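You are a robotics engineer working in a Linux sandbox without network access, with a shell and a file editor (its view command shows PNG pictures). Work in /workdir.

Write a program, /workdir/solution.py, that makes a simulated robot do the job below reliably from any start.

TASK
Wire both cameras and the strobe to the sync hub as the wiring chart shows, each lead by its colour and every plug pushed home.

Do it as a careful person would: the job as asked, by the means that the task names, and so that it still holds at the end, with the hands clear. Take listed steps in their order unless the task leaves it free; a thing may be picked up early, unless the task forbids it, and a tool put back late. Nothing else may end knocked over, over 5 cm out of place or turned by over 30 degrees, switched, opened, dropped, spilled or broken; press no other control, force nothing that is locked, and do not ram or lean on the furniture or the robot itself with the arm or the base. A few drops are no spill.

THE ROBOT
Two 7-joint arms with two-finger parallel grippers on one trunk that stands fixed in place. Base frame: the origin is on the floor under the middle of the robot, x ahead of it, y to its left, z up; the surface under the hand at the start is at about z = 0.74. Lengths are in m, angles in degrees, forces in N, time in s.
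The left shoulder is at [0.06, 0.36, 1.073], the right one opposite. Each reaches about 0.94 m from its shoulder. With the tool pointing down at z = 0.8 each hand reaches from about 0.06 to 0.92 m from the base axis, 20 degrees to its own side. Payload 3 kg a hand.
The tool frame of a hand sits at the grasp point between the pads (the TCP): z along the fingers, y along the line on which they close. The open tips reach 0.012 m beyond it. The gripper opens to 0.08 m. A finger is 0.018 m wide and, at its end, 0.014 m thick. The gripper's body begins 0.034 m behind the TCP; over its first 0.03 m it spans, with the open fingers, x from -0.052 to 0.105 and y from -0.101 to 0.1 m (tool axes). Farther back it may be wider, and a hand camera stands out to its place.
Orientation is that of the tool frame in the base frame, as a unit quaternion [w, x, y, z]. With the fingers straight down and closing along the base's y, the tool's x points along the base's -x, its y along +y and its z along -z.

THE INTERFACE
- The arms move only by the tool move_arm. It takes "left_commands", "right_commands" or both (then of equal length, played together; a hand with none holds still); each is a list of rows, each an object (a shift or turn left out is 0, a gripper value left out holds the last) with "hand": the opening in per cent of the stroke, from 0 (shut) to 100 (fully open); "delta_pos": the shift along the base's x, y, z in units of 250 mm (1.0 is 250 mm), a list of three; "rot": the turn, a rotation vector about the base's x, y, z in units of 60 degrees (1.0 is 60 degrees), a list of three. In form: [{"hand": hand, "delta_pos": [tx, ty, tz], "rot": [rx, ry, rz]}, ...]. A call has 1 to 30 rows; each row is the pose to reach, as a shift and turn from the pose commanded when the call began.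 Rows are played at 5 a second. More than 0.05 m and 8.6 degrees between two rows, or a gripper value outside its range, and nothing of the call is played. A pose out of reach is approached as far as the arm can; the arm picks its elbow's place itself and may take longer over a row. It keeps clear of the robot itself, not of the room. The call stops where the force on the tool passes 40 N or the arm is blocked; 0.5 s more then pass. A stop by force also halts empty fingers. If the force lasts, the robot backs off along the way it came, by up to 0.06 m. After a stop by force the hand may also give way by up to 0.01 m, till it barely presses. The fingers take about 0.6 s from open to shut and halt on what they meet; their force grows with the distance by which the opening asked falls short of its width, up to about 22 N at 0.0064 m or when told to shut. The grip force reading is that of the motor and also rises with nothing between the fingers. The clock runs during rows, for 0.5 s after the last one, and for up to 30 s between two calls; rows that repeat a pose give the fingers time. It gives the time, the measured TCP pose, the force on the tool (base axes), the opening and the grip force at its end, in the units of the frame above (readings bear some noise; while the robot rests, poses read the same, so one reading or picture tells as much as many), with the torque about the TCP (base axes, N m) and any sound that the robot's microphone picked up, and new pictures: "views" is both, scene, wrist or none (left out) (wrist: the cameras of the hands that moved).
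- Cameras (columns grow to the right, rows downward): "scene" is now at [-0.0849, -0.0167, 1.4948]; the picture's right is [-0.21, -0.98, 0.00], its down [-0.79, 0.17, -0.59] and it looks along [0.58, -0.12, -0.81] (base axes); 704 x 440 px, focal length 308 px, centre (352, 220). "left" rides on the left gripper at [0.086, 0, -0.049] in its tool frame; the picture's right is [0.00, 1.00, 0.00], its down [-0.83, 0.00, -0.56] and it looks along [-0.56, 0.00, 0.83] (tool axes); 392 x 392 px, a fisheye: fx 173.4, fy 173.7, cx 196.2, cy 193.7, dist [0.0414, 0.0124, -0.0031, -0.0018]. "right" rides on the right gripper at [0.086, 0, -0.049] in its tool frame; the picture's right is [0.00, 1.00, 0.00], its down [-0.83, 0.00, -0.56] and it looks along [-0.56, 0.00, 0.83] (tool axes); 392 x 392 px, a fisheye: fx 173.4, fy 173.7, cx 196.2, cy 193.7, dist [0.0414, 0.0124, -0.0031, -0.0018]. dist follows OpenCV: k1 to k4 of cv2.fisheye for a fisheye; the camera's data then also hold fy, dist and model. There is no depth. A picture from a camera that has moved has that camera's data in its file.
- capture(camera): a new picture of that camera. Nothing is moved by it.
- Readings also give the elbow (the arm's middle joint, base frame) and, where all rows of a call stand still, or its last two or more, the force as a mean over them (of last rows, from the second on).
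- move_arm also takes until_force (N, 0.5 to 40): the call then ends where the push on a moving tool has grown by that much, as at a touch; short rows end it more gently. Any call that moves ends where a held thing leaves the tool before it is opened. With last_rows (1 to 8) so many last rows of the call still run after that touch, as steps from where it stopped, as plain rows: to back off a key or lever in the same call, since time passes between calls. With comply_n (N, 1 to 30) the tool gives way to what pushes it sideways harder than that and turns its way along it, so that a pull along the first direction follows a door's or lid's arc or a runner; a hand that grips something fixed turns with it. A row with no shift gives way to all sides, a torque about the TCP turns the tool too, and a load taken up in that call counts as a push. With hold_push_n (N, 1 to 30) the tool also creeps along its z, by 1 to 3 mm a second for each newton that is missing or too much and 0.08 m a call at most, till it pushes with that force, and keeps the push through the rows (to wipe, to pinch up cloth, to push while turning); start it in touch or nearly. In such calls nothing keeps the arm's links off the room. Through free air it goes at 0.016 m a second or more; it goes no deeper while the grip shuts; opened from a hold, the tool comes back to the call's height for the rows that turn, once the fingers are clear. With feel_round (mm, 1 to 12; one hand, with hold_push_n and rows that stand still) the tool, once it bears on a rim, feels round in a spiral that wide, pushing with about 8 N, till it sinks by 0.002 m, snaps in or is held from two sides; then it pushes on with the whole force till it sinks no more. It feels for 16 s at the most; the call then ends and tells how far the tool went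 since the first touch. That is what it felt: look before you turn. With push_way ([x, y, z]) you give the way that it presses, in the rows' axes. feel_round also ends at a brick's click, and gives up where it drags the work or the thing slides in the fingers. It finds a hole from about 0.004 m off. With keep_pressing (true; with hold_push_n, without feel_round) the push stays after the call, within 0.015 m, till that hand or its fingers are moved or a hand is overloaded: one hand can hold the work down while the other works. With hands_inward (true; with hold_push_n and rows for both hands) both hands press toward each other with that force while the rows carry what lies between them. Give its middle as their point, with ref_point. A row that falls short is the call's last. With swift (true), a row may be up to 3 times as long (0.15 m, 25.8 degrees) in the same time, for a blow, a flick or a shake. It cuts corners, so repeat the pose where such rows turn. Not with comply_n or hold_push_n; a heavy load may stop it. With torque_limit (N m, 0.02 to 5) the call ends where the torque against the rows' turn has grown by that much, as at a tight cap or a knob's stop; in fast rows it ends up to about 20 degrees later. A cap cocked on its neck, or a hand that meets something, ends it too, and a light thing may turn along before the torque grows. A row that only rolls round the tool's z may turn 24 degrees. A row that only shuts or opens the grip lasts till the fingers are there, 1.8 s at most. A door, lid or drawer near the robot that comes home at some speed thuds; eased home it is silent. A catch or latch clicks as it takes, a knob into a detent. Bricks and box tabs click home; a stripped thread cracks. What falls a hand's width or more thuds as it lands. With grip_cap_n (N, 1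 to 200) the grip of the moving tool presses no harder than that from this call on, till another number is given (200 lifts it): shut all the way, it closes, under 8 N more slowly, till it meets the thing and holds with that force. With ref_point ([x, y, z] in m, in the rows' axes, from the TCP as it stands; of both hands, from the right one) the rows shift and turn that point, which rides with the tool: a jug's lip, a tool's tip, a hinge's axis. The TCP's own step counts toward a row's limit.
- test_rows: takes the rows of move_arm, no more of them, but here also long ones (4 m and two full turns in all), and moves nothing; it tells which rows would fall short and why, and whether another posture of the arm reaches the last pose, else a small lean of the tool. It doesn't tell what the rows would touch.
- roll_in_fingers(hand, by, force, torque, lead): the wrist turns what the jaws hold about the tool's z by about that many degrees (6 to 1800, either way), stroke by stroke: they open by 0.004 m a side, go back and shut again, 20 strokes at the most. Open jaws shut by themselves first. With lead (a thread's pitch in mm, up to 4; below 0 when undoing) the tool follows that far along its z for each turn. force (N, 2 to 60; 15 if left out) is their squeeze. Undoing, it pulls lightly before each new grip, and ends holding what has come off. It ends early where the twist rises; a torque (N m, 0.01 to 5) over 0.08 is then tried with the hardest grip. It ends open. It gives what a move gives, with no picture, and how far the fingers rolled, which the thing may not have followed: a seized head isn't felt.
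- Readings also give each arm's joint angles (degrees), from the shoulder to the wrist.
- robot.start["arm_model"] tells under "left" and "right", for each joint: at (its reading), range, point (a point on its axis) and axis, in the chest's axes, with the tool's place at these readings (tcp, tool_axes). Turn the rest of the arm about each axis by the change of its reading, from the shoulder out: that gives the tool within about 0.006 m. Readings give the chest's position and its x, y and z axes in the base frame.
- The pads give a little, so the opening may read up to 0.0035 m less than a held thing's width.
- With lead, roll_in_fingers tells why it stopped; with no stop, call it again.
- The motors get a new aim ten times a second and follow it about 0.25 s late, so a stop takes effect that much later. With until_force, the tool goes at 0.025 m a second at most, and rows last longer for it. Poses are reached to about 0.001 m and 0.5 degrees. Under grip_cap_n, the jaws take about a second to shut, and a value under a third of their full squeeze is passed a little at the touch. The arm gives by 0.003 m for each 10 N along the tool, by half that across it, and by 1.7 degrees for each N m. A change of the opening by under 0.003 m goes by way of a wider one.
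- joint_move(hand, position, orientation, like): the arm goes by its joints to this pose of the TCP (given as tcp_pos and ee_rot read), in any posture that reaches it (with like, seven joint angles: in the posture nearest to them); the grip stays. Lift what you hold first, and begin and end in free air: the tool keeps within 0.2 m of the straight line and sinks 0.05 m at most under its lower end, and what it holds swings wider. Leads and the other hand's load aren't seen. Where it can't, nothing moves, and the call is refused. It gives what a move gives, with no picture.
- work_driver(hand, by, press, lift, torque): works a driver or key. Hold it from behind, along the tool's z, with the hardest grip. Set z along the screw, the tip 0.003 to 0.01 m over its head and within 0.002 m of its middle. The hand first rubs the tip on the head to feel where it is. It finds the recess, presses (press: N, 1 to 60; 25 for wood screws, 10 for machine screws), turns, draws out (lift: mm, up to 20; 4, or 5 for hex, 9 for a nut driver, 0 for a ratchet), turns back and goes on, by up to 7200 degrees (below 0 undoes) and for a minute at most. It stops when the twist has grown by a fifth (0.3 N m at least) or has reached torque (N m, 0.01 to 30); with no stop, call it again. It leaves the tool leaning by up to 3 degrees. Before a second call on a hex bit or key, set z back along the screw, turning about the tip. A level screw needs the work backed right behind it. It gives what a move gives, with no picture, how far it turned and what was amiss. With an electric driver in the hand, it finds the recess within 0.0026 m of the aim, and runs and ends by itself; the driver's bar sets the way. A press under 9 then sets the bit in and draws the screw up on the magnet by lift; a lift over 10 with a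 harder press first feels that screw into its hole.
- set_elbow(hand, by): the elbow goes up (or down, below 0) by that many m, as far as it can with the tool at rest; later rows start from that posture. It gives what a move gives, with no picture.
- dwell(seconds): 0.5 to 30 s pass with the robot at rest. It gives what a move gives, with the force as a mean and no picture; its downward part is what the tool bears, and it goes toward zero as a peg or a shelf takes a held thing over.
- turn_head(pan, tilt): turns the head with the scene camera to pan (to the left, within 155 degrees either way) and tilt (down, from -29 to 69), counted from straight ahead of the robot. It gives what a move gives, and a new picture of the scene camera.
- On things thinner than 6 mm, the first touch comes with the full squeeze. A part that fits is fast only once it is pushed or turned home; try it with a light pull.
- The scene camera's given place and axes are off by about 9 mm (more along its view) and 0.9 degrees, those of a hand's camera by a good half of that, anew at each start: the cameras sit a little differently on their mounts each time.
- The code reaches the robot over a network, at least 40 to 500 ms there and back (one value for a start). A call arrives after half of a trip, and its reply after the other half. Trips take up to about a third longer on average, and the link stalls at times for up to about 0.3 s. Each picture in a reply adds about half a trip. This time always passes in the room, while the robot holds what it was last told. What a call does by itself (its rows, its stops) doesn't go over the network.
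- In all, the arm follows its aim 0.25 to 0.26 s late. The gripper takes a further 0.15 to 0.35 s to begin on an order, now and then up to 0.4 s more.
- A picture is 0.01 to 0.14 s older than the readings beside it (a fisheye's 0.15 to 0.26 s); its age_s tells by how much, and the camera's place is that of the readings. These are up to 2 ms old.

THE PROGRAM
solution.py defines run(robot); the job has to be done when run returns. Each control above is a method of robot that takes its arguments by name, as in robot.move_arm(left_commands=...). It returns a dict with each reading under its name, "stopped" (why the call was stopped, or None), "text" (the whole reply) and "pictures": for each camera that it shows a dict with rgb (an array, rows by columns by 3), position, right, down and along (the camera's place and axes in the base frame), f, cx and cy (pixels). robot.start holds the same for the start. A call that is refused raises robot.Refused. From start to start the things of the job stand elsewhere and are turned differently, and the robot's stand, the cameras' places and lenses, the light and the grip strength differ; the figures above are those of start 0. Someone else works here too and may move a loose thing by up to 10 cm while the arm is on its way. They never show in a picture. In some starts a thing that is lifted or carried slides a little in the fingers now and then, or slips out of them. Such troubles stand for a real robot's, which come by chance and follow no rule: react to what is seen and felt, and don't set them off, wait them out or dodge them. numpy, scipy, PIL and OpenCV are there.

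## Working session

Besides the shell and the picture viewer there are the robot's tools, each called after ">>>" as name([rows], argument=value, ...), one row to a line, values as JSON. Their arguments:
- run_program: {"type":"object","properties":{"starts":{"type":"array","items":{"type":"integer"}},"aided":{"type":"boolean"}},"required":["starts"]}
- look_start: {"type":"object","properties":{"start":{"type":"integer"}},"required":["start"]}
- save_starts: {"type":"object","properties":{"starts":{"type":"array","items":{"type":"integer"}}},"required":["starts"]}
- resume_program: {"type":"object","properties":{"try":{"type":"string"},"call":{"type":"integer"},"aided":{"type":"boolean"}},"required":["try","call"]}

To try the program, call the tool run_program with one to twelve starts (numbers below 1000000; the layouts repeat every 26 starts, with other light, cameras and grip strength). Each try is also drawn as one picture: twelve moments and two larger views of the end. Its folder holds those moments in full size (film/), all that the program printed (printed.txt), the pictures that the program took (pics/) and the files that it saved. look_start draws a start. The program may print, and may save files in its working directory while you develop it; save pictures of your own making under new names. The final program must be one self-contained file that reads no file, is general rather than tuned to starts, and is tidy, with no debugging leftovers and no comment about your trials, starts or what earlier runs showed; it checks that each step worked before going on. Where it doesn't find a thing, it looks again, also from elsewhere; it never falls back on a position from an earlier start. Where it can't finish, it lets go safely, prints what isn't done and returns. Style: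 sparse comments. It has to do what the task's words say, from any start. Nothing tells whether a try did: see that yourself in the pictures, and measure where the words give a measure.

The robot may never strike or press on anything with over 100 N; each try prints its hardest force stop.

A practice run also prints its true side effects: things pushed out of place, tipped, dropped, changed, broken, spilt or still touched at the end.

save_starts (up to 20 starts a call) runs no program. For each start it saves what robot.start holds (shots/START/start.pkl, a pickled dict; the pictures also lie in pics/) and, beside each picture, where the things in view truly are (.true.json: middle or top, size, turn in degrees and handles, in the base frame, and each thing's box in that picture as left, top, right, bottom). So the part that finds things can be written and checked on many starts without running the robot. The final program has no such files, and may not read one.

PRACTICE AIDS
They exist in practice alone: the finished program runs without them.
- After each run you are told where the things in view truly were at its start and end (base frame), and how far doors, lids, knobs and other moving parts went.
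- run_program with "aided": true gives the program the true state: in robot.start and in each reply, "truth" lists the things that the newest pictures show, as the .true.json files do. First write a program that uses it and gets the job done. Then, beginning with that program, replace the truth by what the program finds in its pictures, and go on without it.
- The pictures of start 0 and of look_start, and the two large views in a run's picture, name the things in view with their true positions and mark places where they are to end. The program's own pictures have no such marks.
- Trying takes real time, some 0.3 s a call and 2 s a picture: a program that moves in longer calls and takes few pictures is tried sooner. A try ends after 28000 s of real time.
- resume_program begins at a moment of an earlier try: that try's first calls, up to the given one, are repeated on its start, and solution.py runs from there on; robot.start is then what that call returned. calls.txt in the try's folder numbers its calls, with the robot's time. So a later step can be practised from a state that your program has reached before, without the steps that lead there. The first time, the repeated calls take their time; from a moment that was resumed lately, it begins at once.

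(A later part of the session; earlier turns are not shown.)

View /workdir/v/a.png

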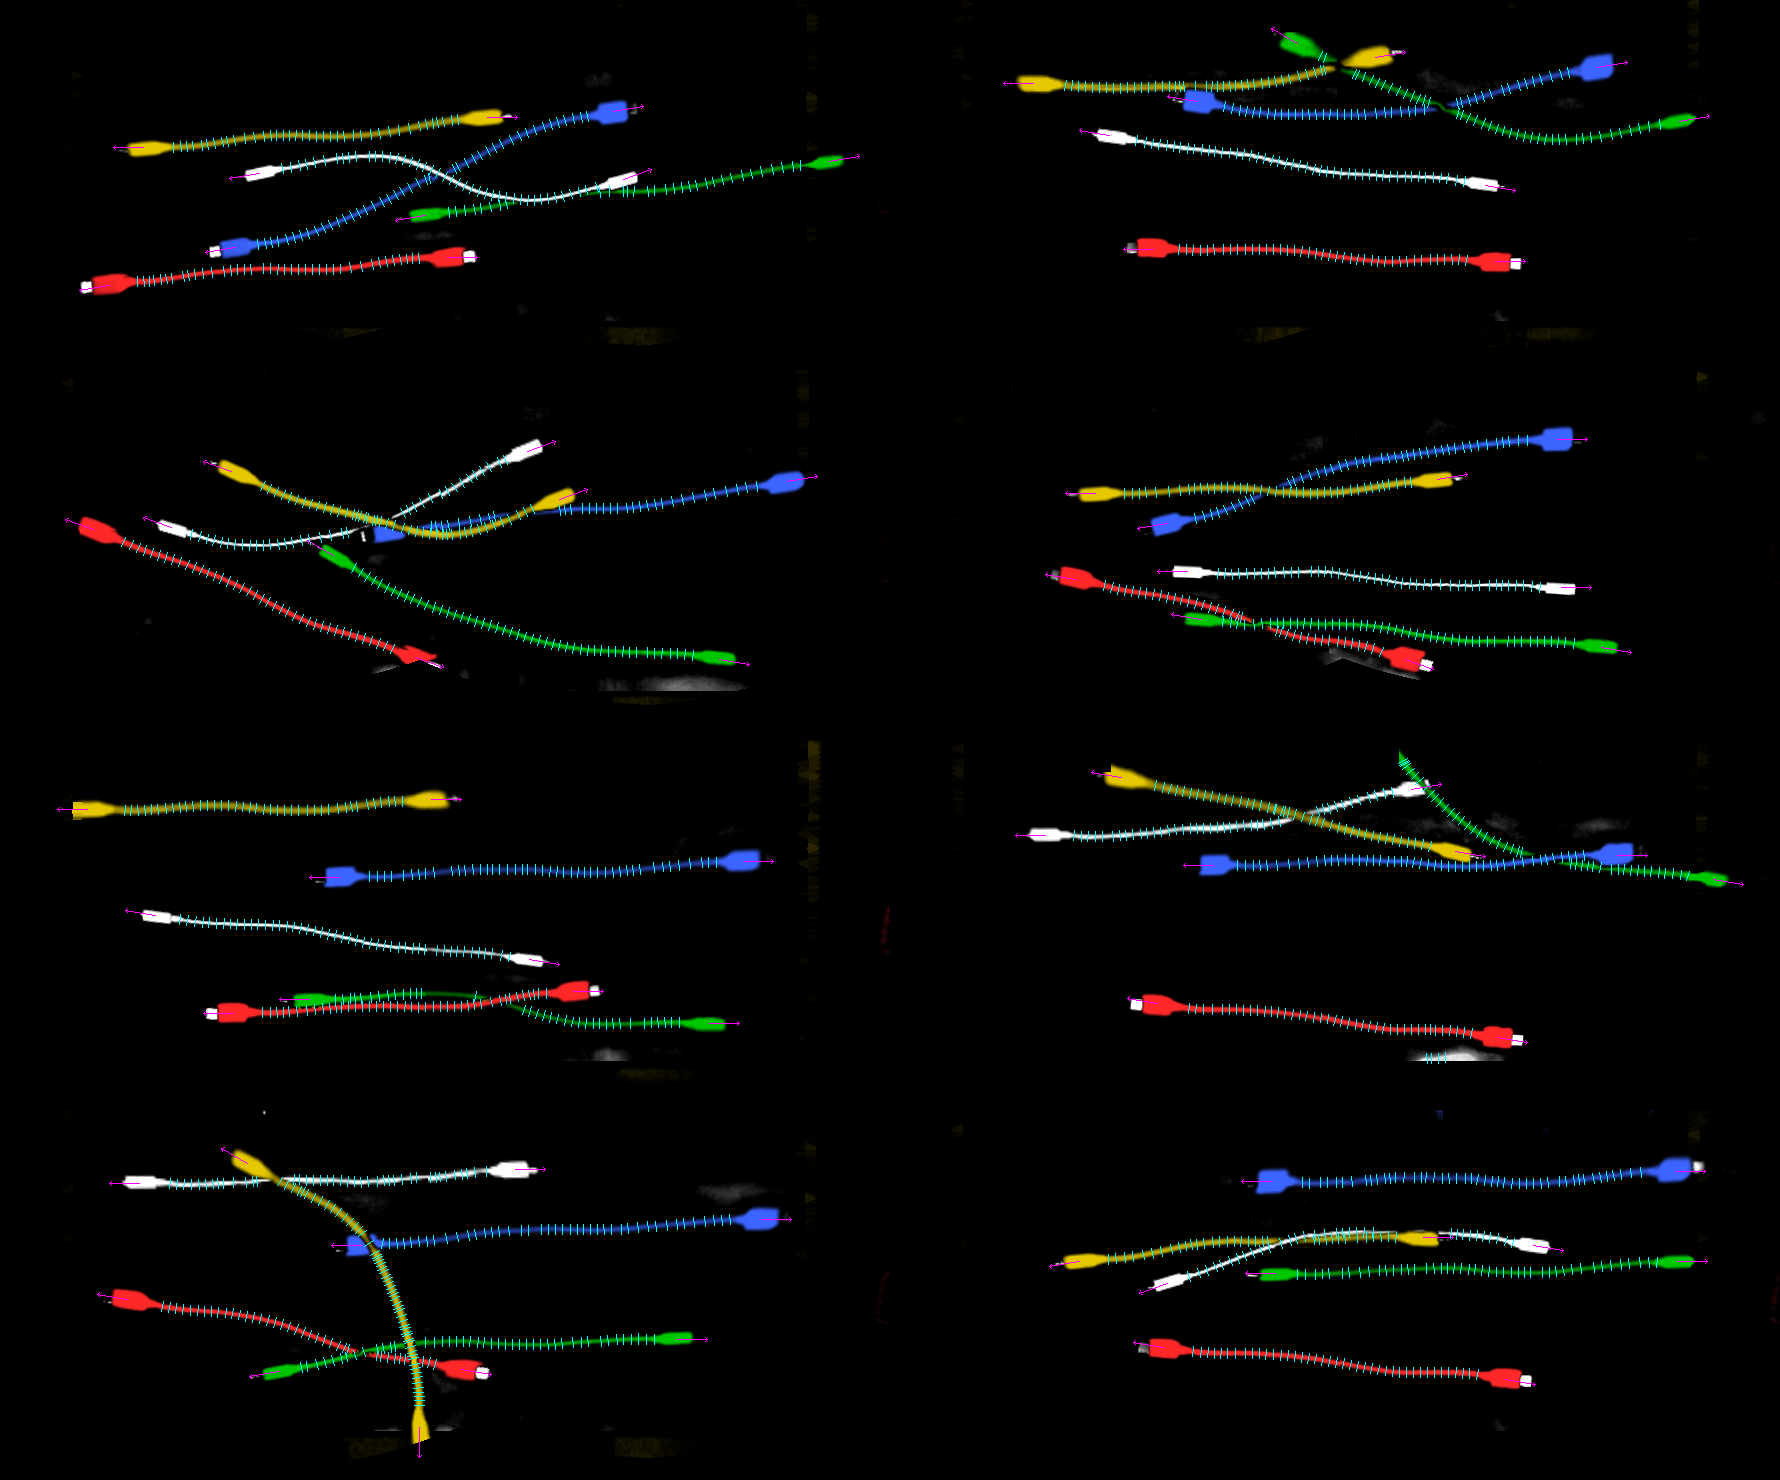

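```bash
cd /workdir && ls && wc -l src/*.py && cat src/a_base.py src/b_rig.py
```

```text
build.sh
cal0.npz
cal0.py
cam.py
core.py
crop.py
data.py
devlib.py
exp2.py
exp3.py
explib.py
ikid.py
kin.py
mont.py
pics
runs
shots
solution.py
src
start0
t1.py
t2.py
t3.py
t4.py
t5.py
t6.py
t7.py
t8.py
v
  139 src/a_base.py
  111 src/b_rig.py
  235 src/c_leads.py
  188 src/d_arms.py
   78 src/e_hand.py
  412 src/f_job.py
 1163 total
"""Wire two cameras and a strobe to the sync hub.

All planning is done in the rig frame: origin on the bench below the hub's LAMP socket,
x into the devices' common face, y to the left, z up. A plug's heading is the direction
of its tip about z, so 0 degrees points into a socket.
"""
from collections import Counter, namedtuple
from functools import lru_cache, partial
from itertools import product

import cv2
import numpy as np
from scipy import ndimage
from scipy.optimize import least_squares, minimize
from scipy.spatial.transform import Rotation

SIDES = {"left": 1, "right": -1}
X, Y, Z = np.eye(3)

STROKE = 0.08
FINGER_PLAY = 0.007
LOOKOUTS = {"left": 0.13, "right": -0.23}

BENCH_HEIGHT = 0.74
BENCH_EDGE = -0.297
SOCKET_HEIGHT = 0.04
DEVICE_HEIGHT = 0.085
DEVICE_DEPTH = 0.062
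DEVICES = [(0.172, 0.258), (-0.116, 0.116), (-0.224, -0.166), (-0.358, -0.272)]

# The y of the two sockets that a lead joins, the left one first.
LINKS = {"data A": (0.237, 0.09), "sync A": (0.193, 0.045), "lamp": (0.0, -0.195),
         "data B": (-0.045, -0.293), "sync B": (-0.09, -0.337)}

# A lead's hue (degrees) and saturation, its plug's section and metal tip, and its cable's length.
Lead = namedtuple("Lead", "hue saturation width height pin length")
LEADS = {
    "red": Lead(1, 0.65, 0.016, 0.014, 0.012, 0.3),
    "blue": Lead(221, 0.7, 0.016, 0.014, 0.012, 0.355),
    "yellow": Lead(48, 0.68, 0.012, 0.012, 0.013, 0.29),
    "green": Lead(127, 0.48, 0.012, 0.012, 0.013, 0.36),
    "white": Lead(None, 0, 0.013, 0.013, 0.009, 0.33),
}
PLUG_BODY = 0.029
PLUG_RELIEF = 0.01
CABLE = 0.004

# Lettering on the faces: word, y, z, width, height (mm).
WORDS = [
    ("CAMERA", 221.4, 75.9, 60.2, 10.0), ("DATA", 236.8, 60.1, 27.7, 7.9), ("SYNC", 193.0, 60.2, 28.6, 7.9),
    ("SYNC", 17.3, 76.0, 38.0, 10.1), ("HUB", -21.1, 76.0, 28.5, 10.0), ("DATA", 94.4, 60.3, 25.3, 7.2),
    ("SYNC", 49.6, 60.3, 25.4, 7.0), ("LAMP", -0.6, 60.3, 30.1, 8.0), ("DATA", -40.5, 60.3, 25.3, 7.2),
    ("SYNC", -85.3, 60.3, 25.4, 7.0), ("STROBE", -195.1, 76.2, 48.8, 8.3), ("POWER", -194.9, 60.3, 34.7, 6.9),
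    ("CAMERA", -308.4, 75.9, 60.0, 10.0), ("DATA", -293.1, 60.1, 27.7, 7.9), ("SYNC", -336.9, 60.2, 28.6, 7.9),
]


class Trouble(Exception):
    """A step did not work out."""


class Unfeasible(Exception):
    """A step cannot be planned; nothing has moved."""


def turn(axis, degrees):
    return Rotation.from_rotvec(np.radians(degrees) * np.asarray(axis, float)).as_matrix()


def wrap(degrees):
    return (degrees + 180) % 360 - 180


def bearing(vector):
    return np.degrees(np.arctan2(vector[1], vector[0]))


def direction(heading):
    return np.array([np.cos(np.radians(heading)), np.sin(np.radians(heading)), 0.0])


def grid(xs, ys, z=0.0):
    return np.dstack([*np.meshgrid(xs, ys, indexing="ij"), np.full((len(xs), len(ys)), z)])


def ramp(value, low, high):
    return np.clip((value - low) / (high - low), 0, 1)


def blur(image, sigma):
    return cv2.GaussianBlur(image.astype(np.float32), (0, 0), sigma)


class Frame:
    """The rig's place in the robot's base frame."""

    def __init__(self, x=0.0, y=0.0, z=0.0, yaw=0.0):
        self.values = np.array([x, y, z, yaw])
        self.origin = self.values[:3]
        self.axes = turn(Z, yaw)

    def point(self, base_point):
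        return (np.asarray(base_point) - self.origin) @ self.axes


class View:
    """A picture with its camera in a given frame; mount is the camera's shift (m) and turn (degrees)."""

    def __init__(self, picture, frame, mount=np.zeros(6)):
        self.picture = picture
        axes = np.column_stack([picture["right"], picture["down"], picture["along"]])
        axes = frame.axes.T @ Rotation.from_matrix(axes).as_matrix()
        self.position = frame.point(picture["position"]) + axes @ mount[:3]
        self.axes = axes @ Rotation.from_rotvec(np.radians(mount[3:])).as_matrix()

    def project(self, points):
        p = self.picture
        local = (np.asarray(points) - self.position) @ self.axes
        if "dist" in p:
            radius = np.hypot(local[..., 0], local[..., 1]) + 1e-12
            angle = np.arctan2(radius, local[..., 2])
            bent = np.minimum(angle, 1.3) ** 2
            scale = angle * np.polyval([*p["dist"][::-1], 1], bent) / radius
        else:
            scale = 1 / np.maximum(local[..., 2], 1e-6)
        return local[..., :2] * scale[..., None] * [p["f"], p.get("fy", p["f"])] + [p["cx"], p["cy"]]

    def sees(self, points):
        """Whether points lie in a hand camera's field, short of the fingers."""
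        sight = (points - self.position) @ self.axes
        return (sight[..., 2] > 0.48 * np.linalg.norm(sight, axis=-1)) & (sight[..., 1] < 0.29 * sight[..., 2])

    def sample(self, points, image=None):
        """The picture, or an image of its size, at a grid of points."""
        image = self.picture["rgb"] if image is None else image
        pixels = self.project(points).astype(np.float32)
        return cv2.remap(image.astype(np.float32), pixels[..., 0], pixels[..., 1], cv2.INTER_LINEAR)


# Finding the rig

def face_grid(y, z, half_width, half_height, step):
    """Points on the devices' face, as the robot sees them, centred on (y, z)."""
    columns, rows = round(half_width / step), round(half_height / step)
    across, down = np.meshgrid(np.arange(-columns, columns + 1), np.arange(-rows, rows + 1))
    return np.dstack([0 * across, y - across * step, z - down * step])


def draw_word(word, grid):
    text, y, z, width, height = word
    canvas = np.zeros((200, 800), np.uint8)
    cv2.putText(canvas, text, (50, 140), cv2.FONT_HERSHEY_SIMPLEX, 4, 255, 14, cv2.LINE_AA)
    left, top, w, h = cv2.boundingRect(canvas)
    columns = left + (w - 1) / 2 + (y - 1000 * grid[..., 1]) / width * w
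    rows = top + (h - 1) / 2 + (z - 1000 * grid[..., 2]) / height * h
    return cv2.remap(blur(canvas, 7), columns.astype(np.float32), rows.astype(np.float32), cv2.INTER_LINEAR)


def locate_rig(picture):
    """Search a wide view for the two teal cameras and the dark strobe. Gives the best frame and its match."""
    rgb = picture["rgb"].astype(np.float32) + 12
    level = np.log(rgb)
    view = View(picture, Frame(z=BENCH_HEIGHT))
    bench = np.dstack([*np.meshgrid(np.linspace(0.4, 0.65, 30), np.linspace(-0.3, 0.3, 60)), np.zeros((60, 30))])
    level -= np.median(view.sample(bench, level), axis=(0, 1))
    red, green, blue = level.transpose(2, 0, 1)
    teal = np.clip((np.minimum(green, blue) - red - 0.5 * np.abs(green - blue)) / 0.2, 0, 1)
    dark = np.clip(-level.mean(axis=2) / 0.7, 0, 1)
    maps = blur(np.dstack([teal, dark]), 1)

    def outline(low, high, out):
        """Points just inside (out < 0) or outside a box's outline as seen from the front and above."""
        ys = np.linspace(low + 0.012, high - 0.012, 5)
        ends = [[0, y, z] for y in (low - out, high + out) for z in (0.012, 0.03)] if out < 0 else []
        ends += [[0, y, 0.004] for y in (low - out, high + out)] if out > 0 else []
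        return ends + [[0, y, -out] for y in ys] + [[DEVICE_DEPTH + out, y, DEVICE_HEIGHT] for y in ys[[0, -1]]]

    parts = [(DEVICES[0], 0, 1), (DEVICES[3], 0, 1), (DEVICES[2], 1, 0.5)]
    probes = [(np.array(outline(*box, out)), channel, weight * -np.sign(out))
              for box, channel, weight in parts for out in (-0.008, 0.01)]

    def search(xs, ys, yaws):
        origins = np.stack([*np.meshgrid(xs, ys), np.zeros((len(ys), len(xs)))], -1).reshape(-1, 1, 3)
        scores = np.array([sum(weight * view.sample(origins + points @ turn(Z, yaw).T, maps)[..., channel].mean(axis=1)
                               for points, channel, weight in probes) for yaw in yaws])
        best_yaw, best_origin = np.unravel_index(scores.argmax(), scores.shape)
        return *origins[best_origin, 0, :2], yaws[best_yaw], scores.max() / 2.5

    x, y, yaw, _ = search(np.arange(0.38, 0.88, 0.008), np.arange(-0.4, 0.45, 0.008), np.arange(-15, 16, 2.5))
    near = np.linspace(-1, 1, 13)
    x, y, yaw, match = search(x + 0.012 * near, y + 0.012 * near, yaw + 3 * near)
    return Frame(x, y, BENCH_HEIGHT, yaw), match


def find_word(view, word, margin):
    """The pixel at which a word's middle shows, or None."""
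    _, y, z, width, height = word
    middle = np.array([0, y, z]) / 1000
    sight = middle - view.position
    if sight[0] <= 0 or sight @ sight / sight[0] > 0.36:
        return None
    step, half_width, half_height = 0.0005, width / 2000 + 0.001, height / 2000 + 0.0025
    pattern = draw_word(word, face_grid(*middle[1:], half_width, half_height, step))
    seen = view.sample(face_grid(*middle[1:], half_width + margin, half_height + margin, step)).mean(axis=2)
    match = cv2.matchTemplate(seen, pattern, cv2.TM_CCOEFF_NORMED)
    row, column = np.unravel_index(match.argmax(), match.shape)
    if match.max() < 0.7 or row in (0, match.shape[0] - 1) or column in (0, match.shape[1] - 1):
        return None

    def peak(line, at):
        a, b, c = line[at - 1:at + 2]
        return (at - (len(line) - 1) / 2 + (a - c) / (2 * (a + c - 2 * b) - 1e-9)) * step

    return view.project(middle - [0, peak(match[row], column), peak(match[:, column], row)])


def calibrate(pictures, frame):
    """Fit the rig's frame and both hand cameras' mounts to the lettering in (side, picture) pairs."""
    def unpack(values):
        return Frame(*values[:4]), {"left": values[4:10], "right": values[10:]}

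    def misses(values):
        frame, mounts = unpack(values)
        pixels = [(View(picture, frame, mounts[side]).project(places) - seen).ravel()
                  for side, picture, places, seen in found]
        return np.concatenate([*pixels, (values - start) / spread * 0.2])

    def read_words(frame, mounts, margin, pictures):
        found = []
        for side, picture in pictures:
            view = View(picture, frame, mounts[side])
            hits = [(word, find_word(view, word, margin)) for word in WORDS]
            hits = [([0, word[1] / 1000, word[2] / 1000], pixel) for word, pixel in hits if pixel is not None]
            if hits:
                found.append((side, picture, *map(np.array, zip(*hits))))
        return found

    def count(found, sides=SIDES):
        return sum(len(places) for side, _, places, _ in found if side in sides)

    guesses = [np.concatenate([frame.values + [shift, 0, 0, 0], np.zeros(12)]) for shift in (0, -0.012, 0.012)]
    start = values = max(guesses, key=lambda guess: count(read_words(*unpack(guess), 0.022, pictures[::3])))
    spread = np.array([0.05, 0.05, 0.001, 5] + 2 * [0.005, 0.005, 0.005, 0.6, 0.6, 0.6])
    for margin, slack in ((0.022, 1.5), (0.008, 0.5), (0.002, 0.25)):
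        found = read_words(*unpack(values), margin, pictures)
        fit = least_squares(misses, values, x_scale=spread, loss="cauchy", f_scale=slack)
        values = fit.x
    if min(count(found, [side]) for side in SIDES) < 12 or np.median(np.abs(fit.fun)) > 0.5:
        raise Trouble("the devices' lettering is not seen well enough")
    return unpack(values)
```

```bash
cd /workdir && cat src/c_leads.py src/d_arms.py
```

```text
# Seeing the leads

class Plug(namedtuple("Plug", "colour point heading pitch score", defaults=(0.0, 1.0))):
    """point is the middle of the plug's body; pitch is positive with the tip up."""

    @property
    def axes(self):
        return turn(Z, self.heading) @ turn(Y, -self.pitch)


def support(points):
    """The height of the bench or device under points."""
    x, y = points[..., 0], points[..., 1]
    in_row = (x > -0.002) & (x < DEVICE_DEPTH)
    return DEVICE_HEIGHT * in_row * sum((y > start - 0.003) & (y < end + 0.003) for start, end in DEVICES)


def colour_shares(rgb, grey):
    """How much of each lead's colour the pixels hold, given the picture's neutral colour; white is left at 0."""
    level = rgb / grey
    chroma = level / (level.mean(axis=-1, keepdims=True) + 0.02)
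    u, v = chroma @ [2, -1, -1] / 6 ** 0.5, chroma @ [0, 1, -1] / 2 ** 0.5
    hue, saturation = np.degrees(np.arctan2(v, u)), np.hypot(u, v)
    lit = ramp(level.mean(axis=-1), 0.15, 0.3)
    shares = [0 * lit if lead.hue is None else
              ramp(saturation / lead.saturation, 0.15, 0.85) * ramp(np.abs(wrap(hue - lead.hue)), 20, 10) * lit
              for lead in LEADS.values()]
    return np.stack(shares, axis=-1), saturation


class Sighting:
    """A hand camera's view with the share of each lead's colour in its pixels."""

    def __init__(self, view, tapes=()):
        self.view = view
        rgb = blur(view.picture["rgb"], 0.5)
        bench = grid(np.arange(BENCH_EDGE + 0.01, -0.02, 0.005), np.arange(-0.42, 0.32, 0.005))
        near = view.sees(bench) & (np.linalg.norm(bench - view.position, axis=2) < 0.35)
        if near.sum() < 50:
            raise Trouble("the bench is not in view")
        grey = np.median(view.sample(bench)[near], axis=0)
        self.shares, saturation = colour_shares(rgb, grey)
        light = (rgb / grey).mean(axis=2)
        around = cv2.medianBlur(np.uint8(np.clip(100 * np.where(light < 0.4, 0.8, light), 0, 255)), 51) / 100
        self.shares[..., list(LEADS).index("white")] = ramp(light / around, 1.08, 1.38) * ramp(saturation, 0.2, 0.1)
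        taped = np.zeros(light.shape, np.uint8)
        for y in tapes:
            along = np.linspace(BENCH_EDGE, 0.2, 50)
            border = [[x, y - 0.0085, 0] for x in along] + [[x, y + 0.0085, 0] for x in along[::-1]]
            cv2.fillPoly(taped, [np.int32(8 * view.project(border))], 1, shift=3)
        self.taped = taped > 0

    def evidence(self, colour):
        """Above 0 where a plug of this colour shows, about 0 where it could be hidden, else below."""
        own = self.shares[..., list(LEADS).index(colour)]
        evidence = own - 0.5 + 0.4 * np.minimum(self.shares.sum(axis=2) - own, 1)
        return np.where(self.taped & (colour == "yellow"), 0, evidence)


@lru_cache(maxsize=None)
def plug_patterns(colour):
    """For every 10 degrees, 2 mm filters for a thick patch with a cable behind it and nothing ahead."""
    half = 500 * LEADS[colour].width
    zones = [(1.0, -14, 14, 2.5, half), (-0.5, -14, 14, half + 3, half + 8), (-0.4, 17, 29, 0, half),
             (-0.4, -34, -19, 5.5, 10), (0.35, -34, -16, 0, 2.5)]
    offsets = grid(*2 * [np.arange(-36.75, 37, 0.5)])
    patterns = []
    for heading in range(0, 360, 10):
        along, across = offsets @ direction(heading), np.abs(offsets @ direction(heading + 90))
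        masks = [(weight, (along > a) & (along < b) & (across > c) & (across < d)) for weight, a, b, c, d in zones]
        fine = sum(weight * mask / mask.sum() for weight, mask in masks)
        patterns.append(np.float32(fine.reshape(37, 4, 37, 4).sum(axis=(1, 3))))
    return patterns


class Map:
    """The leads' colours on a level millimetre grid, each point from the nearest sighting."""

    def __init__(self, sightings, low=(-0.34, -0.5), high=(0.03, 0.39), height=0.006):
        self.low, self.height = np.array(low[:2]), height
        self.points = grid(np.arange(low[0], high[0], 0.001), np.arange(low[1], high[1], 0.001), height)
        x, y, _ = self.points.transpose(2, 0, 1)
        shares, taped, nearest = np.zeros(x.shape + (len(LEADS),), np.float32), 0 * x, np.inf + x
        for sighting in sightings:
            view = sighting.view
            distance = np.where(view.sees(self.points), np.linalg.norm(self.points - view.position, axis=2), np.inf)
            better, nearest = distance < nearest, np.minimum(distance, nearest)
            for index in range(len(LEADS)):
                shares[better, index] = view.sample(self.points, sighting.shares[..., index])[better]
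            taped[better] = view.sample(self.points, sighting.taped)[better]
        shares[(support(self.points) > 0) != (height > DEVICE_HEIGHT)] = 0
        self.layers = dict(zip(LEADS, shares.transpose(2, 0, 1).copy()))
        self.layers["white"][x < BENCH_EDGE + 0.006] = 0
        if taped.any():
            beside = ndimage.distance_transform_edt(taped > 0, return_distances=False, return_indices=True)
            self.layers["yellow"] = self.layers["yellow"][tuple(beside)]

    def read(self, points, colours=LEADS):
        """The share of any of these colours at points."""
        cells = np.moveaxis((np.asarray(points)[..., :2] - self.low) / 0.001, -1, 0)
        return np.minimum(sum(ndimage.map_coordinates(self.layers[colour], cells, order=1) for colour in colours)
                          + 0 * cells[0], 1)

    def tapes(self):
        """The y of yellow lines that cross the whole bench."""
        on_bench = (self.points[:, 0, 0] > BENCH_EDGE + 0.03) & (self.points[:, 0, 0] < 0)
        labels, count = ndimage.label(np.percentile(self.layers["yellow"][on_bench], 25, axis=0) > 0.5)
        return [self.points[0, labels == label, 1].mean() for label in range(1, count + 1)]

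    def plugs(self, colour, least=0.75):
        """The plugs of a colour, the likeliest first."""
        layer, points = blur(self.layers[colour], 0.6)[::2, ::2], self.points[::2, ::2]
        scores = [cv2.filter2D(layer, -1, pattern, borderType=cv2.BORDER_CONSTANT) for pattern in plug_patterns(colour)]
        best, which = np.max(scores, axis=0), np.argmax(scores, axis=0)
        plugs = []
        while best.max() > least:
            cell = np.unravel_index(best.argmax(), best.shape)
            plugs.append(Plug(colour, points[cell], wrap(10.0 * which[cell]), score=best[cell]))
            best[np.linalg.norm(points - points[cell], axis=2) < 0.035] = 0
        return plugs

    def cable(self, colour):
        """Points along a lead's cable, each with the cable's bearing there."""
        cells = self.points[self.layers[colour] > 0.45]
        spots, unused = [], np.ones(len(cells), bool)
        while unused.any():
            seed = unused.argmax()
            patch = cells[np.linalg.norm(cells - cells[seed], axis=1) < 0.012]
            middle = patch.mean(axis=0)
            unused &= np.linalg.norm(cells - cells[seed], axis=1) > 0.007
            if len(patch) > 35:
                spreads, axes = np.linalg.eigh(np.cov(patch[:, :2].T))
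                if 0.0005 < spreads[0] ** 0.5 < 0.0022 and spreads[1] ** 0.5 > 0.004:
                    spots.append((middle, bearing(axes[:, 1])))
        return spots


def plug_outline(plug):
    """Corners of the plug's body and of its strain relief."""
    lead = LEADS[plug.colour]
    circle = np.array([direction(angle)[:2] for angle in range(0, 360, 30)])
    section = circle if lead.width == lead.height else np.array(list(product((-1, 1), repeat=2)))
    parts = [(section * [lead.width, lead.height] / 2, PLUG_BODY / 2), (circle * 0.0035, -PLUG_BODY / 2 - PLUG_RELIEF)]
    return [plug.point + np.array([[x, *corner] for x in (-PLUG_BODY / 2, end) for corner in ring]) @ plug.axes.T
            for ring, end in parts]


def fit_plug(guess, sightings):
    """Fit a plug's outline to several sightings. Its score is how well the outline is filled."""
    zoom, size = 3, 45
    crops = []
    for sighting in sightings:
        middle = sighting.view.project(guess.point)
        crop = cv2.getRectSubPix(np.float32(sighting.evidence(guess.colour)), (2 * size + 1, 2 * size + 1), tuple(middle))
        crops.append((sighting.view, middle - size - 0.5, cv2.resize(crop, None, fx=zoom, fy=zoom)))

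    def posed(change):
        return guess._replace(point=guess.point + change[:3] / 1000, heading=guess.heading + 2 * change[3],
                              pitch=guess.pitch + 2 * change[4])

    def filling(plug):
        parts, means = plug_outline(plug), []
        for view, corner, crop in crops:
            mask = np.zeros(crop.shape, np.uint8)
            for part in parts:
                hull = cv2.convexHull(np.int32(16 * (zoom * (view.project(part) - corner) - 0.5)))
                cv2.fillConvexPoly(mask, hull, 255, shift=4)
            means.append(cv2.mean(crop, mask)[0] * cv2.countNonZero(mask))
        return sum(means)

    def cost(change):
        plug = posed(change)
        gap = 1000 * (plug_outline(plug)[0][:, 2].min() - floor)
        return -filling(plug) / area + 0.01 * min(gap, 0) ** 2 + 0.001 * min(abs(gap), 3) + 0.0003 * abs(plug.pitch)

    area = sum(zoom ** 2 * cv2.contourArea(cv2.convexHull(np.float32(view.project(part))))
               for view, _, _ in crops for part in plug_outline(guess))
    floor, change = support(guess.point) * (guess.point[2] > DEVICE_HEIGHT), np.zeros(5)
    for stride in (3, 1.5):
        simplex = change + np.vstack([np.zeros(5), stride * np.eye(5)])
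        change = minimize(cost, change, method="Nelder-Mead",
                          options={"initial_simplex": simplex, "xatol": 0.1, "fatol": 0.001}).x
    return posed(change)._replace(score=0.5 + filling(posed(change)) / area)


def sight_plug(expected, sightings, radius=0.05):
    """Find a plug again in close views from two sides and measure its pose."""
    crossing, target, headings = np.zeros((3, 3)), np.zeros(3), []
    for sighting in sightings:
        reach = radius + 0.04
        nearby = Map([sighting], expected.point - reach, expected.point + reach, expected.point[2])
        found = [plug for plug in nearby.plugs(expected.colour, 0.6)
                 if np.linalg.norm(plug.point - expected.point) < radius]
        if not found:
            raise Trouble(f"the {expected.colour} plug is not where it seemed to be")
        ray = found[0].point - sighting.view.position
        across = np.eye(3) - np.outer(ray, ray) / (ray @ ray)
        crossing, target = crossing + across, target + across @ found[0].point
        headings.append((found[0].score, found[0].heading))
    point = np.linalg.solve(crossing, target)
    point[2] = max(point[2], LEADS[expected.colour].height / 2)
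    plug = fit_plug(Plug(expected.colour, point, max(headings)[1]), sightings)
    if plug.score < 0.65:
        raise Trouble(f"the {expected.colour} plug is not clearly seen")
    return plug


def socket_share(colour, y, sightings):
    """How much of a colour shows where the top of a plug in the socket at y would be."""
    top = grid(np.linspace(-0.026, -0.004, 8), y + np.linspace(-0.003, 0.003, 3), SOCKET_HEIGHT + 0.004)
    sighting = min(sightings, key=lambda sighting: abs(sighting.view.position[1] - y))
    return sighting.view.sample(top, sighting.shares[..., list(LEADS).index(colour)]).mean()


def read_chart(picture, frame):
    """Each lead's sockets. The chart behind the devices draws them in their order, camera A on the left."""
    view = View(picture, frame)
    grey = np.median(view.sample(grid(np.linspace(-0.28, -0.02, 30), np.linspace(-0.4, 0.3, 60))), axis=(0, 1))
    board = face_grid(0, 0.13, 0.42, 0.11, 0.001) + 0.22 * X
    rgb = view.sample(board)
    paper = ndimage.grey_closing((rgb / grey).mean(axis=2), size=21) > 1.15
    shares, _ = colour_shares(rgb, grey)
    places = {}
    for index, colour in enumerate(LEADS):
        ink = paper & (shares[..., index] > 0.3)
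        places[colour] = np.median(board[ink][:, 1]) if ink.sum() > 100 else None
    sockets = {"white": LINKS["lamp"]}
    for kind, pair in (("data", ["red", "blue"]), ("sync", ["yellow", "green"])):
        if any(places[colour] is None for colour in pair):
            raise Trouble("the wiring chart cannot be read")
        right, left = sorted(pair, key=places.get)
        sockets.update({left: LINKS[f"{kind} A"], right: LINKS[f"{kind} B"]})
    return sockets


# Moving the arms

Pose = namedtuple("Pose", "point axes")


def hand_pose(point, yaw, tilt=0.0):
    """Fingers down and leaning toward yaw by tilt, the hand's camera on the side away from yaw."""
    return Pose(np.array(point, float), turn(Z, yaw) @ turn(Y, -tilt) @ np.diag([-1.0, 1.0, -1.0]))


def shifted(pose, by):
    return Pose(pose.point + by, pose.axes)


def turn_between(start, end):
    return Rotation.from_matrix(end @ start.T).as_rotvec()


def interpolate(start, poses, step, angle):
    """Poses from start through the given ones, at most step (m) and angle (degrees) apart."""
    path = []
    for end in poses:
        shift, spin = end.point - start.point, turn_between(start.axes, end.axes)
        count = int(max(np.linalg.norm(shift) / step, np.degrees(np.linalg.norm(spin)) / angle)) + 1
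        for share in np.arange(1, count + 1) / count:
            path.append(Pose(start.point + share * shift, Rotation.from_rotvec(share * spin).as_matrix() @ start.axes))
        start = end
    return path


class Linkage:
    """One arm's kinematics in the base frame."""

    def __init__(self, start, side):
        model = start["arm_model"][side]
        chest, origin = np.array(start["chest axes"]).T, np.array(start["chest position"])
        self.zero = np.array(model["at"])
        self.low, self.high = np.array(model["range"]).T
        self.points = np.array(model["point"]) @ chest.T + origin
        self.axes = np.array(model["axis"]) @ chest.T
        self.axes /= np.linalg.norm(self.axes, axis=1, keepdims=True)
        self.tool = Pose(chest @ model["tcp"] + origin, chest @ np.array(model["tool_axes"]).T)

    def forward(self, joints):
        """The tool's pose, the Jacobian and a point on each joint."""
        turns = Rotation.from_rotvec(self.axes * np.radians(joints - self.zero)[:, None]).as_matrix()
        spin, shift, points, axes = np.eye(3), np.zeros(3), np.zeros((7, 3)), np.zeros((7, 3))
        for i in range(7):
            points[i], axes[i] = spin @ self.points[i] + shift, spin @ self.axes[i]
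            spin = spin @ turns[i]
            shift = points[i] - spin @ self.points[i]
        tool = Pose(spin @ self.tool.point + shift, spin @ self.tool.axes)
        return tool, np.hstack([np.cross(axes, tool.point - points), axes]).T, points

    def solve(self, pose, joints, rounds=40, free=np.ones(7)):
        """Joint angles for a pose by the shortest steps of the free joints, or None."""
        for _ in range(rounds):
            tool, jacobian, _ = self.forward(joints)
            error = np.concatenate([pose.point - tool.point, turn_between(tool.axes, pose.axes)])
            if np.linalg.norm(error) < 0.002:
                return joints
            jacobian = jacobian * free
            change = np.degrees(jacobian.T @ np.linalg.solve(jacobian @ jacobian.T + 1e-5 * np.eye(6), error))
            joints = joints + change * min(1, 20 / np.abs(change).max())
        return None

    def margin(self, joints):
        return min((joints - self.low).min(), (self.high - joints).min())

    def posture(self, pose, swivel=0.0):
        """An elbow-up posture for a pose with the third joint at swivel, or None."""
        reach = pose.point - self.points[0]
        swing = bearing(reach) * np.sign(self.axes[0, 2])
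        joints = np.array([swing - 0.8 * swivel, 25, swivel, 120, 0, 35, 0])
        tool = self.forward(joints)[0]
        joints[6] += np.degrees(turn_between(tool.axes, pose.axes) @ self.forward(joints)[1][3:, 6])
        joints = self.solve(pose, joints, free=np.array([1, 1, 0, 1, 1, 1, 1]))
        if joints is not None:
            middle = (self.low[6] + self.high[6]) / 2
            joints[6] = middle + wrap(joints[6] - middle)
        return joints

    def strain(self, joints, poses):
        """How awkward it is to go through poses from a posture; inf where it cannot be done."""
        strain = 0
        for pose in interpolate(poses[0], poses, 0.025, 6):
            after = self.solve(pose, joints, rounds=5)
            if after is None or self.margin(after) < 3 or after[3] < 38:
                return np.inf
            strain += np.sum(((after - joints) / 25) ** 2) + ramp(self.margin(after), 20, 3) + ramp(after[3], 55, 38)
            joints = after
        return strain


class Arm:
    """One arm with its hand and camera, commanded in the rig's frame."""

    def __init__(self, robot, side):
        self.robot, self.side, self.sign = robot, side, SIDES[side]
        self.linkage = Linkage(robot.start, side)
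        self.reading = robot.start
        self.frame = Frame(z=BENCH_HEIGHT)
        self.mount = np.zeros(6)
        self.grip = min(self.opening, STROKE)

    @property
    def pose(self):
        w, *vector = self.reading[self.side + "_ee_rot"]
        axes = Rotation.from_quat([*vector, w]).as_matrix()
        return Pose(self.frame.point(self.reading[self.side + "_tcp_pos"]), self.frame.axes.T @ axes)

    @property
    def opening(self):
        return self.reading[self.side + "_opening"]

    @property
    def force(self):
        return np.array(self.reading[self.side + "_force"]) @ self.frame.axes

    @property
    def joints(self):
        return np.array(self.reading[self.side + "_joint angles"])

    def in_base(self, pose):
        return Pose(self.frame.origin + self.frame.axes @ pose.point, self.frame.axes @ pose.axes)

    def rows(self, path):
        start = self.in_base(self.pose)
        return [{"hand": 100 * self.grip / STROKE,
                 "delta_pos": ((pose.point - start.point) / 0.25).tolist(),
                 "rot": (np.degrees(turn_between(start.axes, pose.axes)) / 60).tolist()}
                for pose in map(self.in_base, path)]

    def play(self, path, **options):
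        self.reading = self.robot.move_arm(**{self.side + "_commands": self.rows(path)}, **options)
        return self.reading["stopped"]

    def move(self, *poses, grip=None, step=0.04, hold=0, **options):
        """Go through poses. With until_force, tells whether the hand met something on the way."""
        self.grip = self.grip if grip is None else grip
        path = interpolate(self.pose, poses or [self.pose], step, 8)
        path += path[-1:] * hold
        for first in range(0, len(path), 30):
            stopped = self.play(path[first:first + 30], **options)
            if stopped and "until_force" in options:
                return True
            if stopped and poses:
                raise Trouble(f"the {self.side} arm was stopped: {stopped}")
        if np.linalg.norm(self.pose.point - path[-1].point) > 0.008:
            raise Trouble(f"the {self.side} arm fell short")
        return False

    def jump(self, pose, joints=None):
        """Go to a pose in free air by the joints."""
        goal = self.in_base(pose)
        joints = self.linkage.posture(goal) if joints is None else joints
        if joints is None:
            raise Trouble(f"a pose is beyond the {self.side} arm's reach")
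        *vector, w = Rotation.from_matrix(goal.axes).as_quat().tolist()
        try:
            self.reading = self.robot.joint_move(
                hand=self.side, position=goal.point.tolist(), orientation=[w, *vector],
                like=np.clip(joints, self.linkage.low, self.linkage.high).tolist())
        except self.robot.Refused as refusal:
            raise Trouble(f"the {self.side} arm cannot get there: {refusal}") from None
        if self.reading["stopped"]:
            raise Trouble(f"the {self.side} arm was stopped: {self.reading['stopped']}")

    def plan(self, poses):
        """The least awkward posture at the first pose for going through all of them, and its strain."""
        poses = [self.in_base(pose) for pose in poses]
        choices = [(np.inf, None)]
        if min(self.sign * pose.point[1] for pose in poses) > -0.3:
            for swivel in (0, 25, -25, 50):
                joints = self.linkage.posture(poses[0], swivel)
                if joints is not None:
                    choices.append((self.linkage.strain(joints, poses) + abs(swivel) / 25, joints))
        return min(choices, key=lambda choice: choice[0])

    def look(self):
        return View(self.robot.capture(camera=self.side)["pictures"][self.side], self.frame, self.mount)

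    def park(self):
        point = self.frame.point([0.36, 0.54 * self.sign, BENCH_HEIGHT + 0.33])
        if np.linalg.norm(self.pose.point - point) > 0.02:
            self.jump(hand_pose(point, 0))
```

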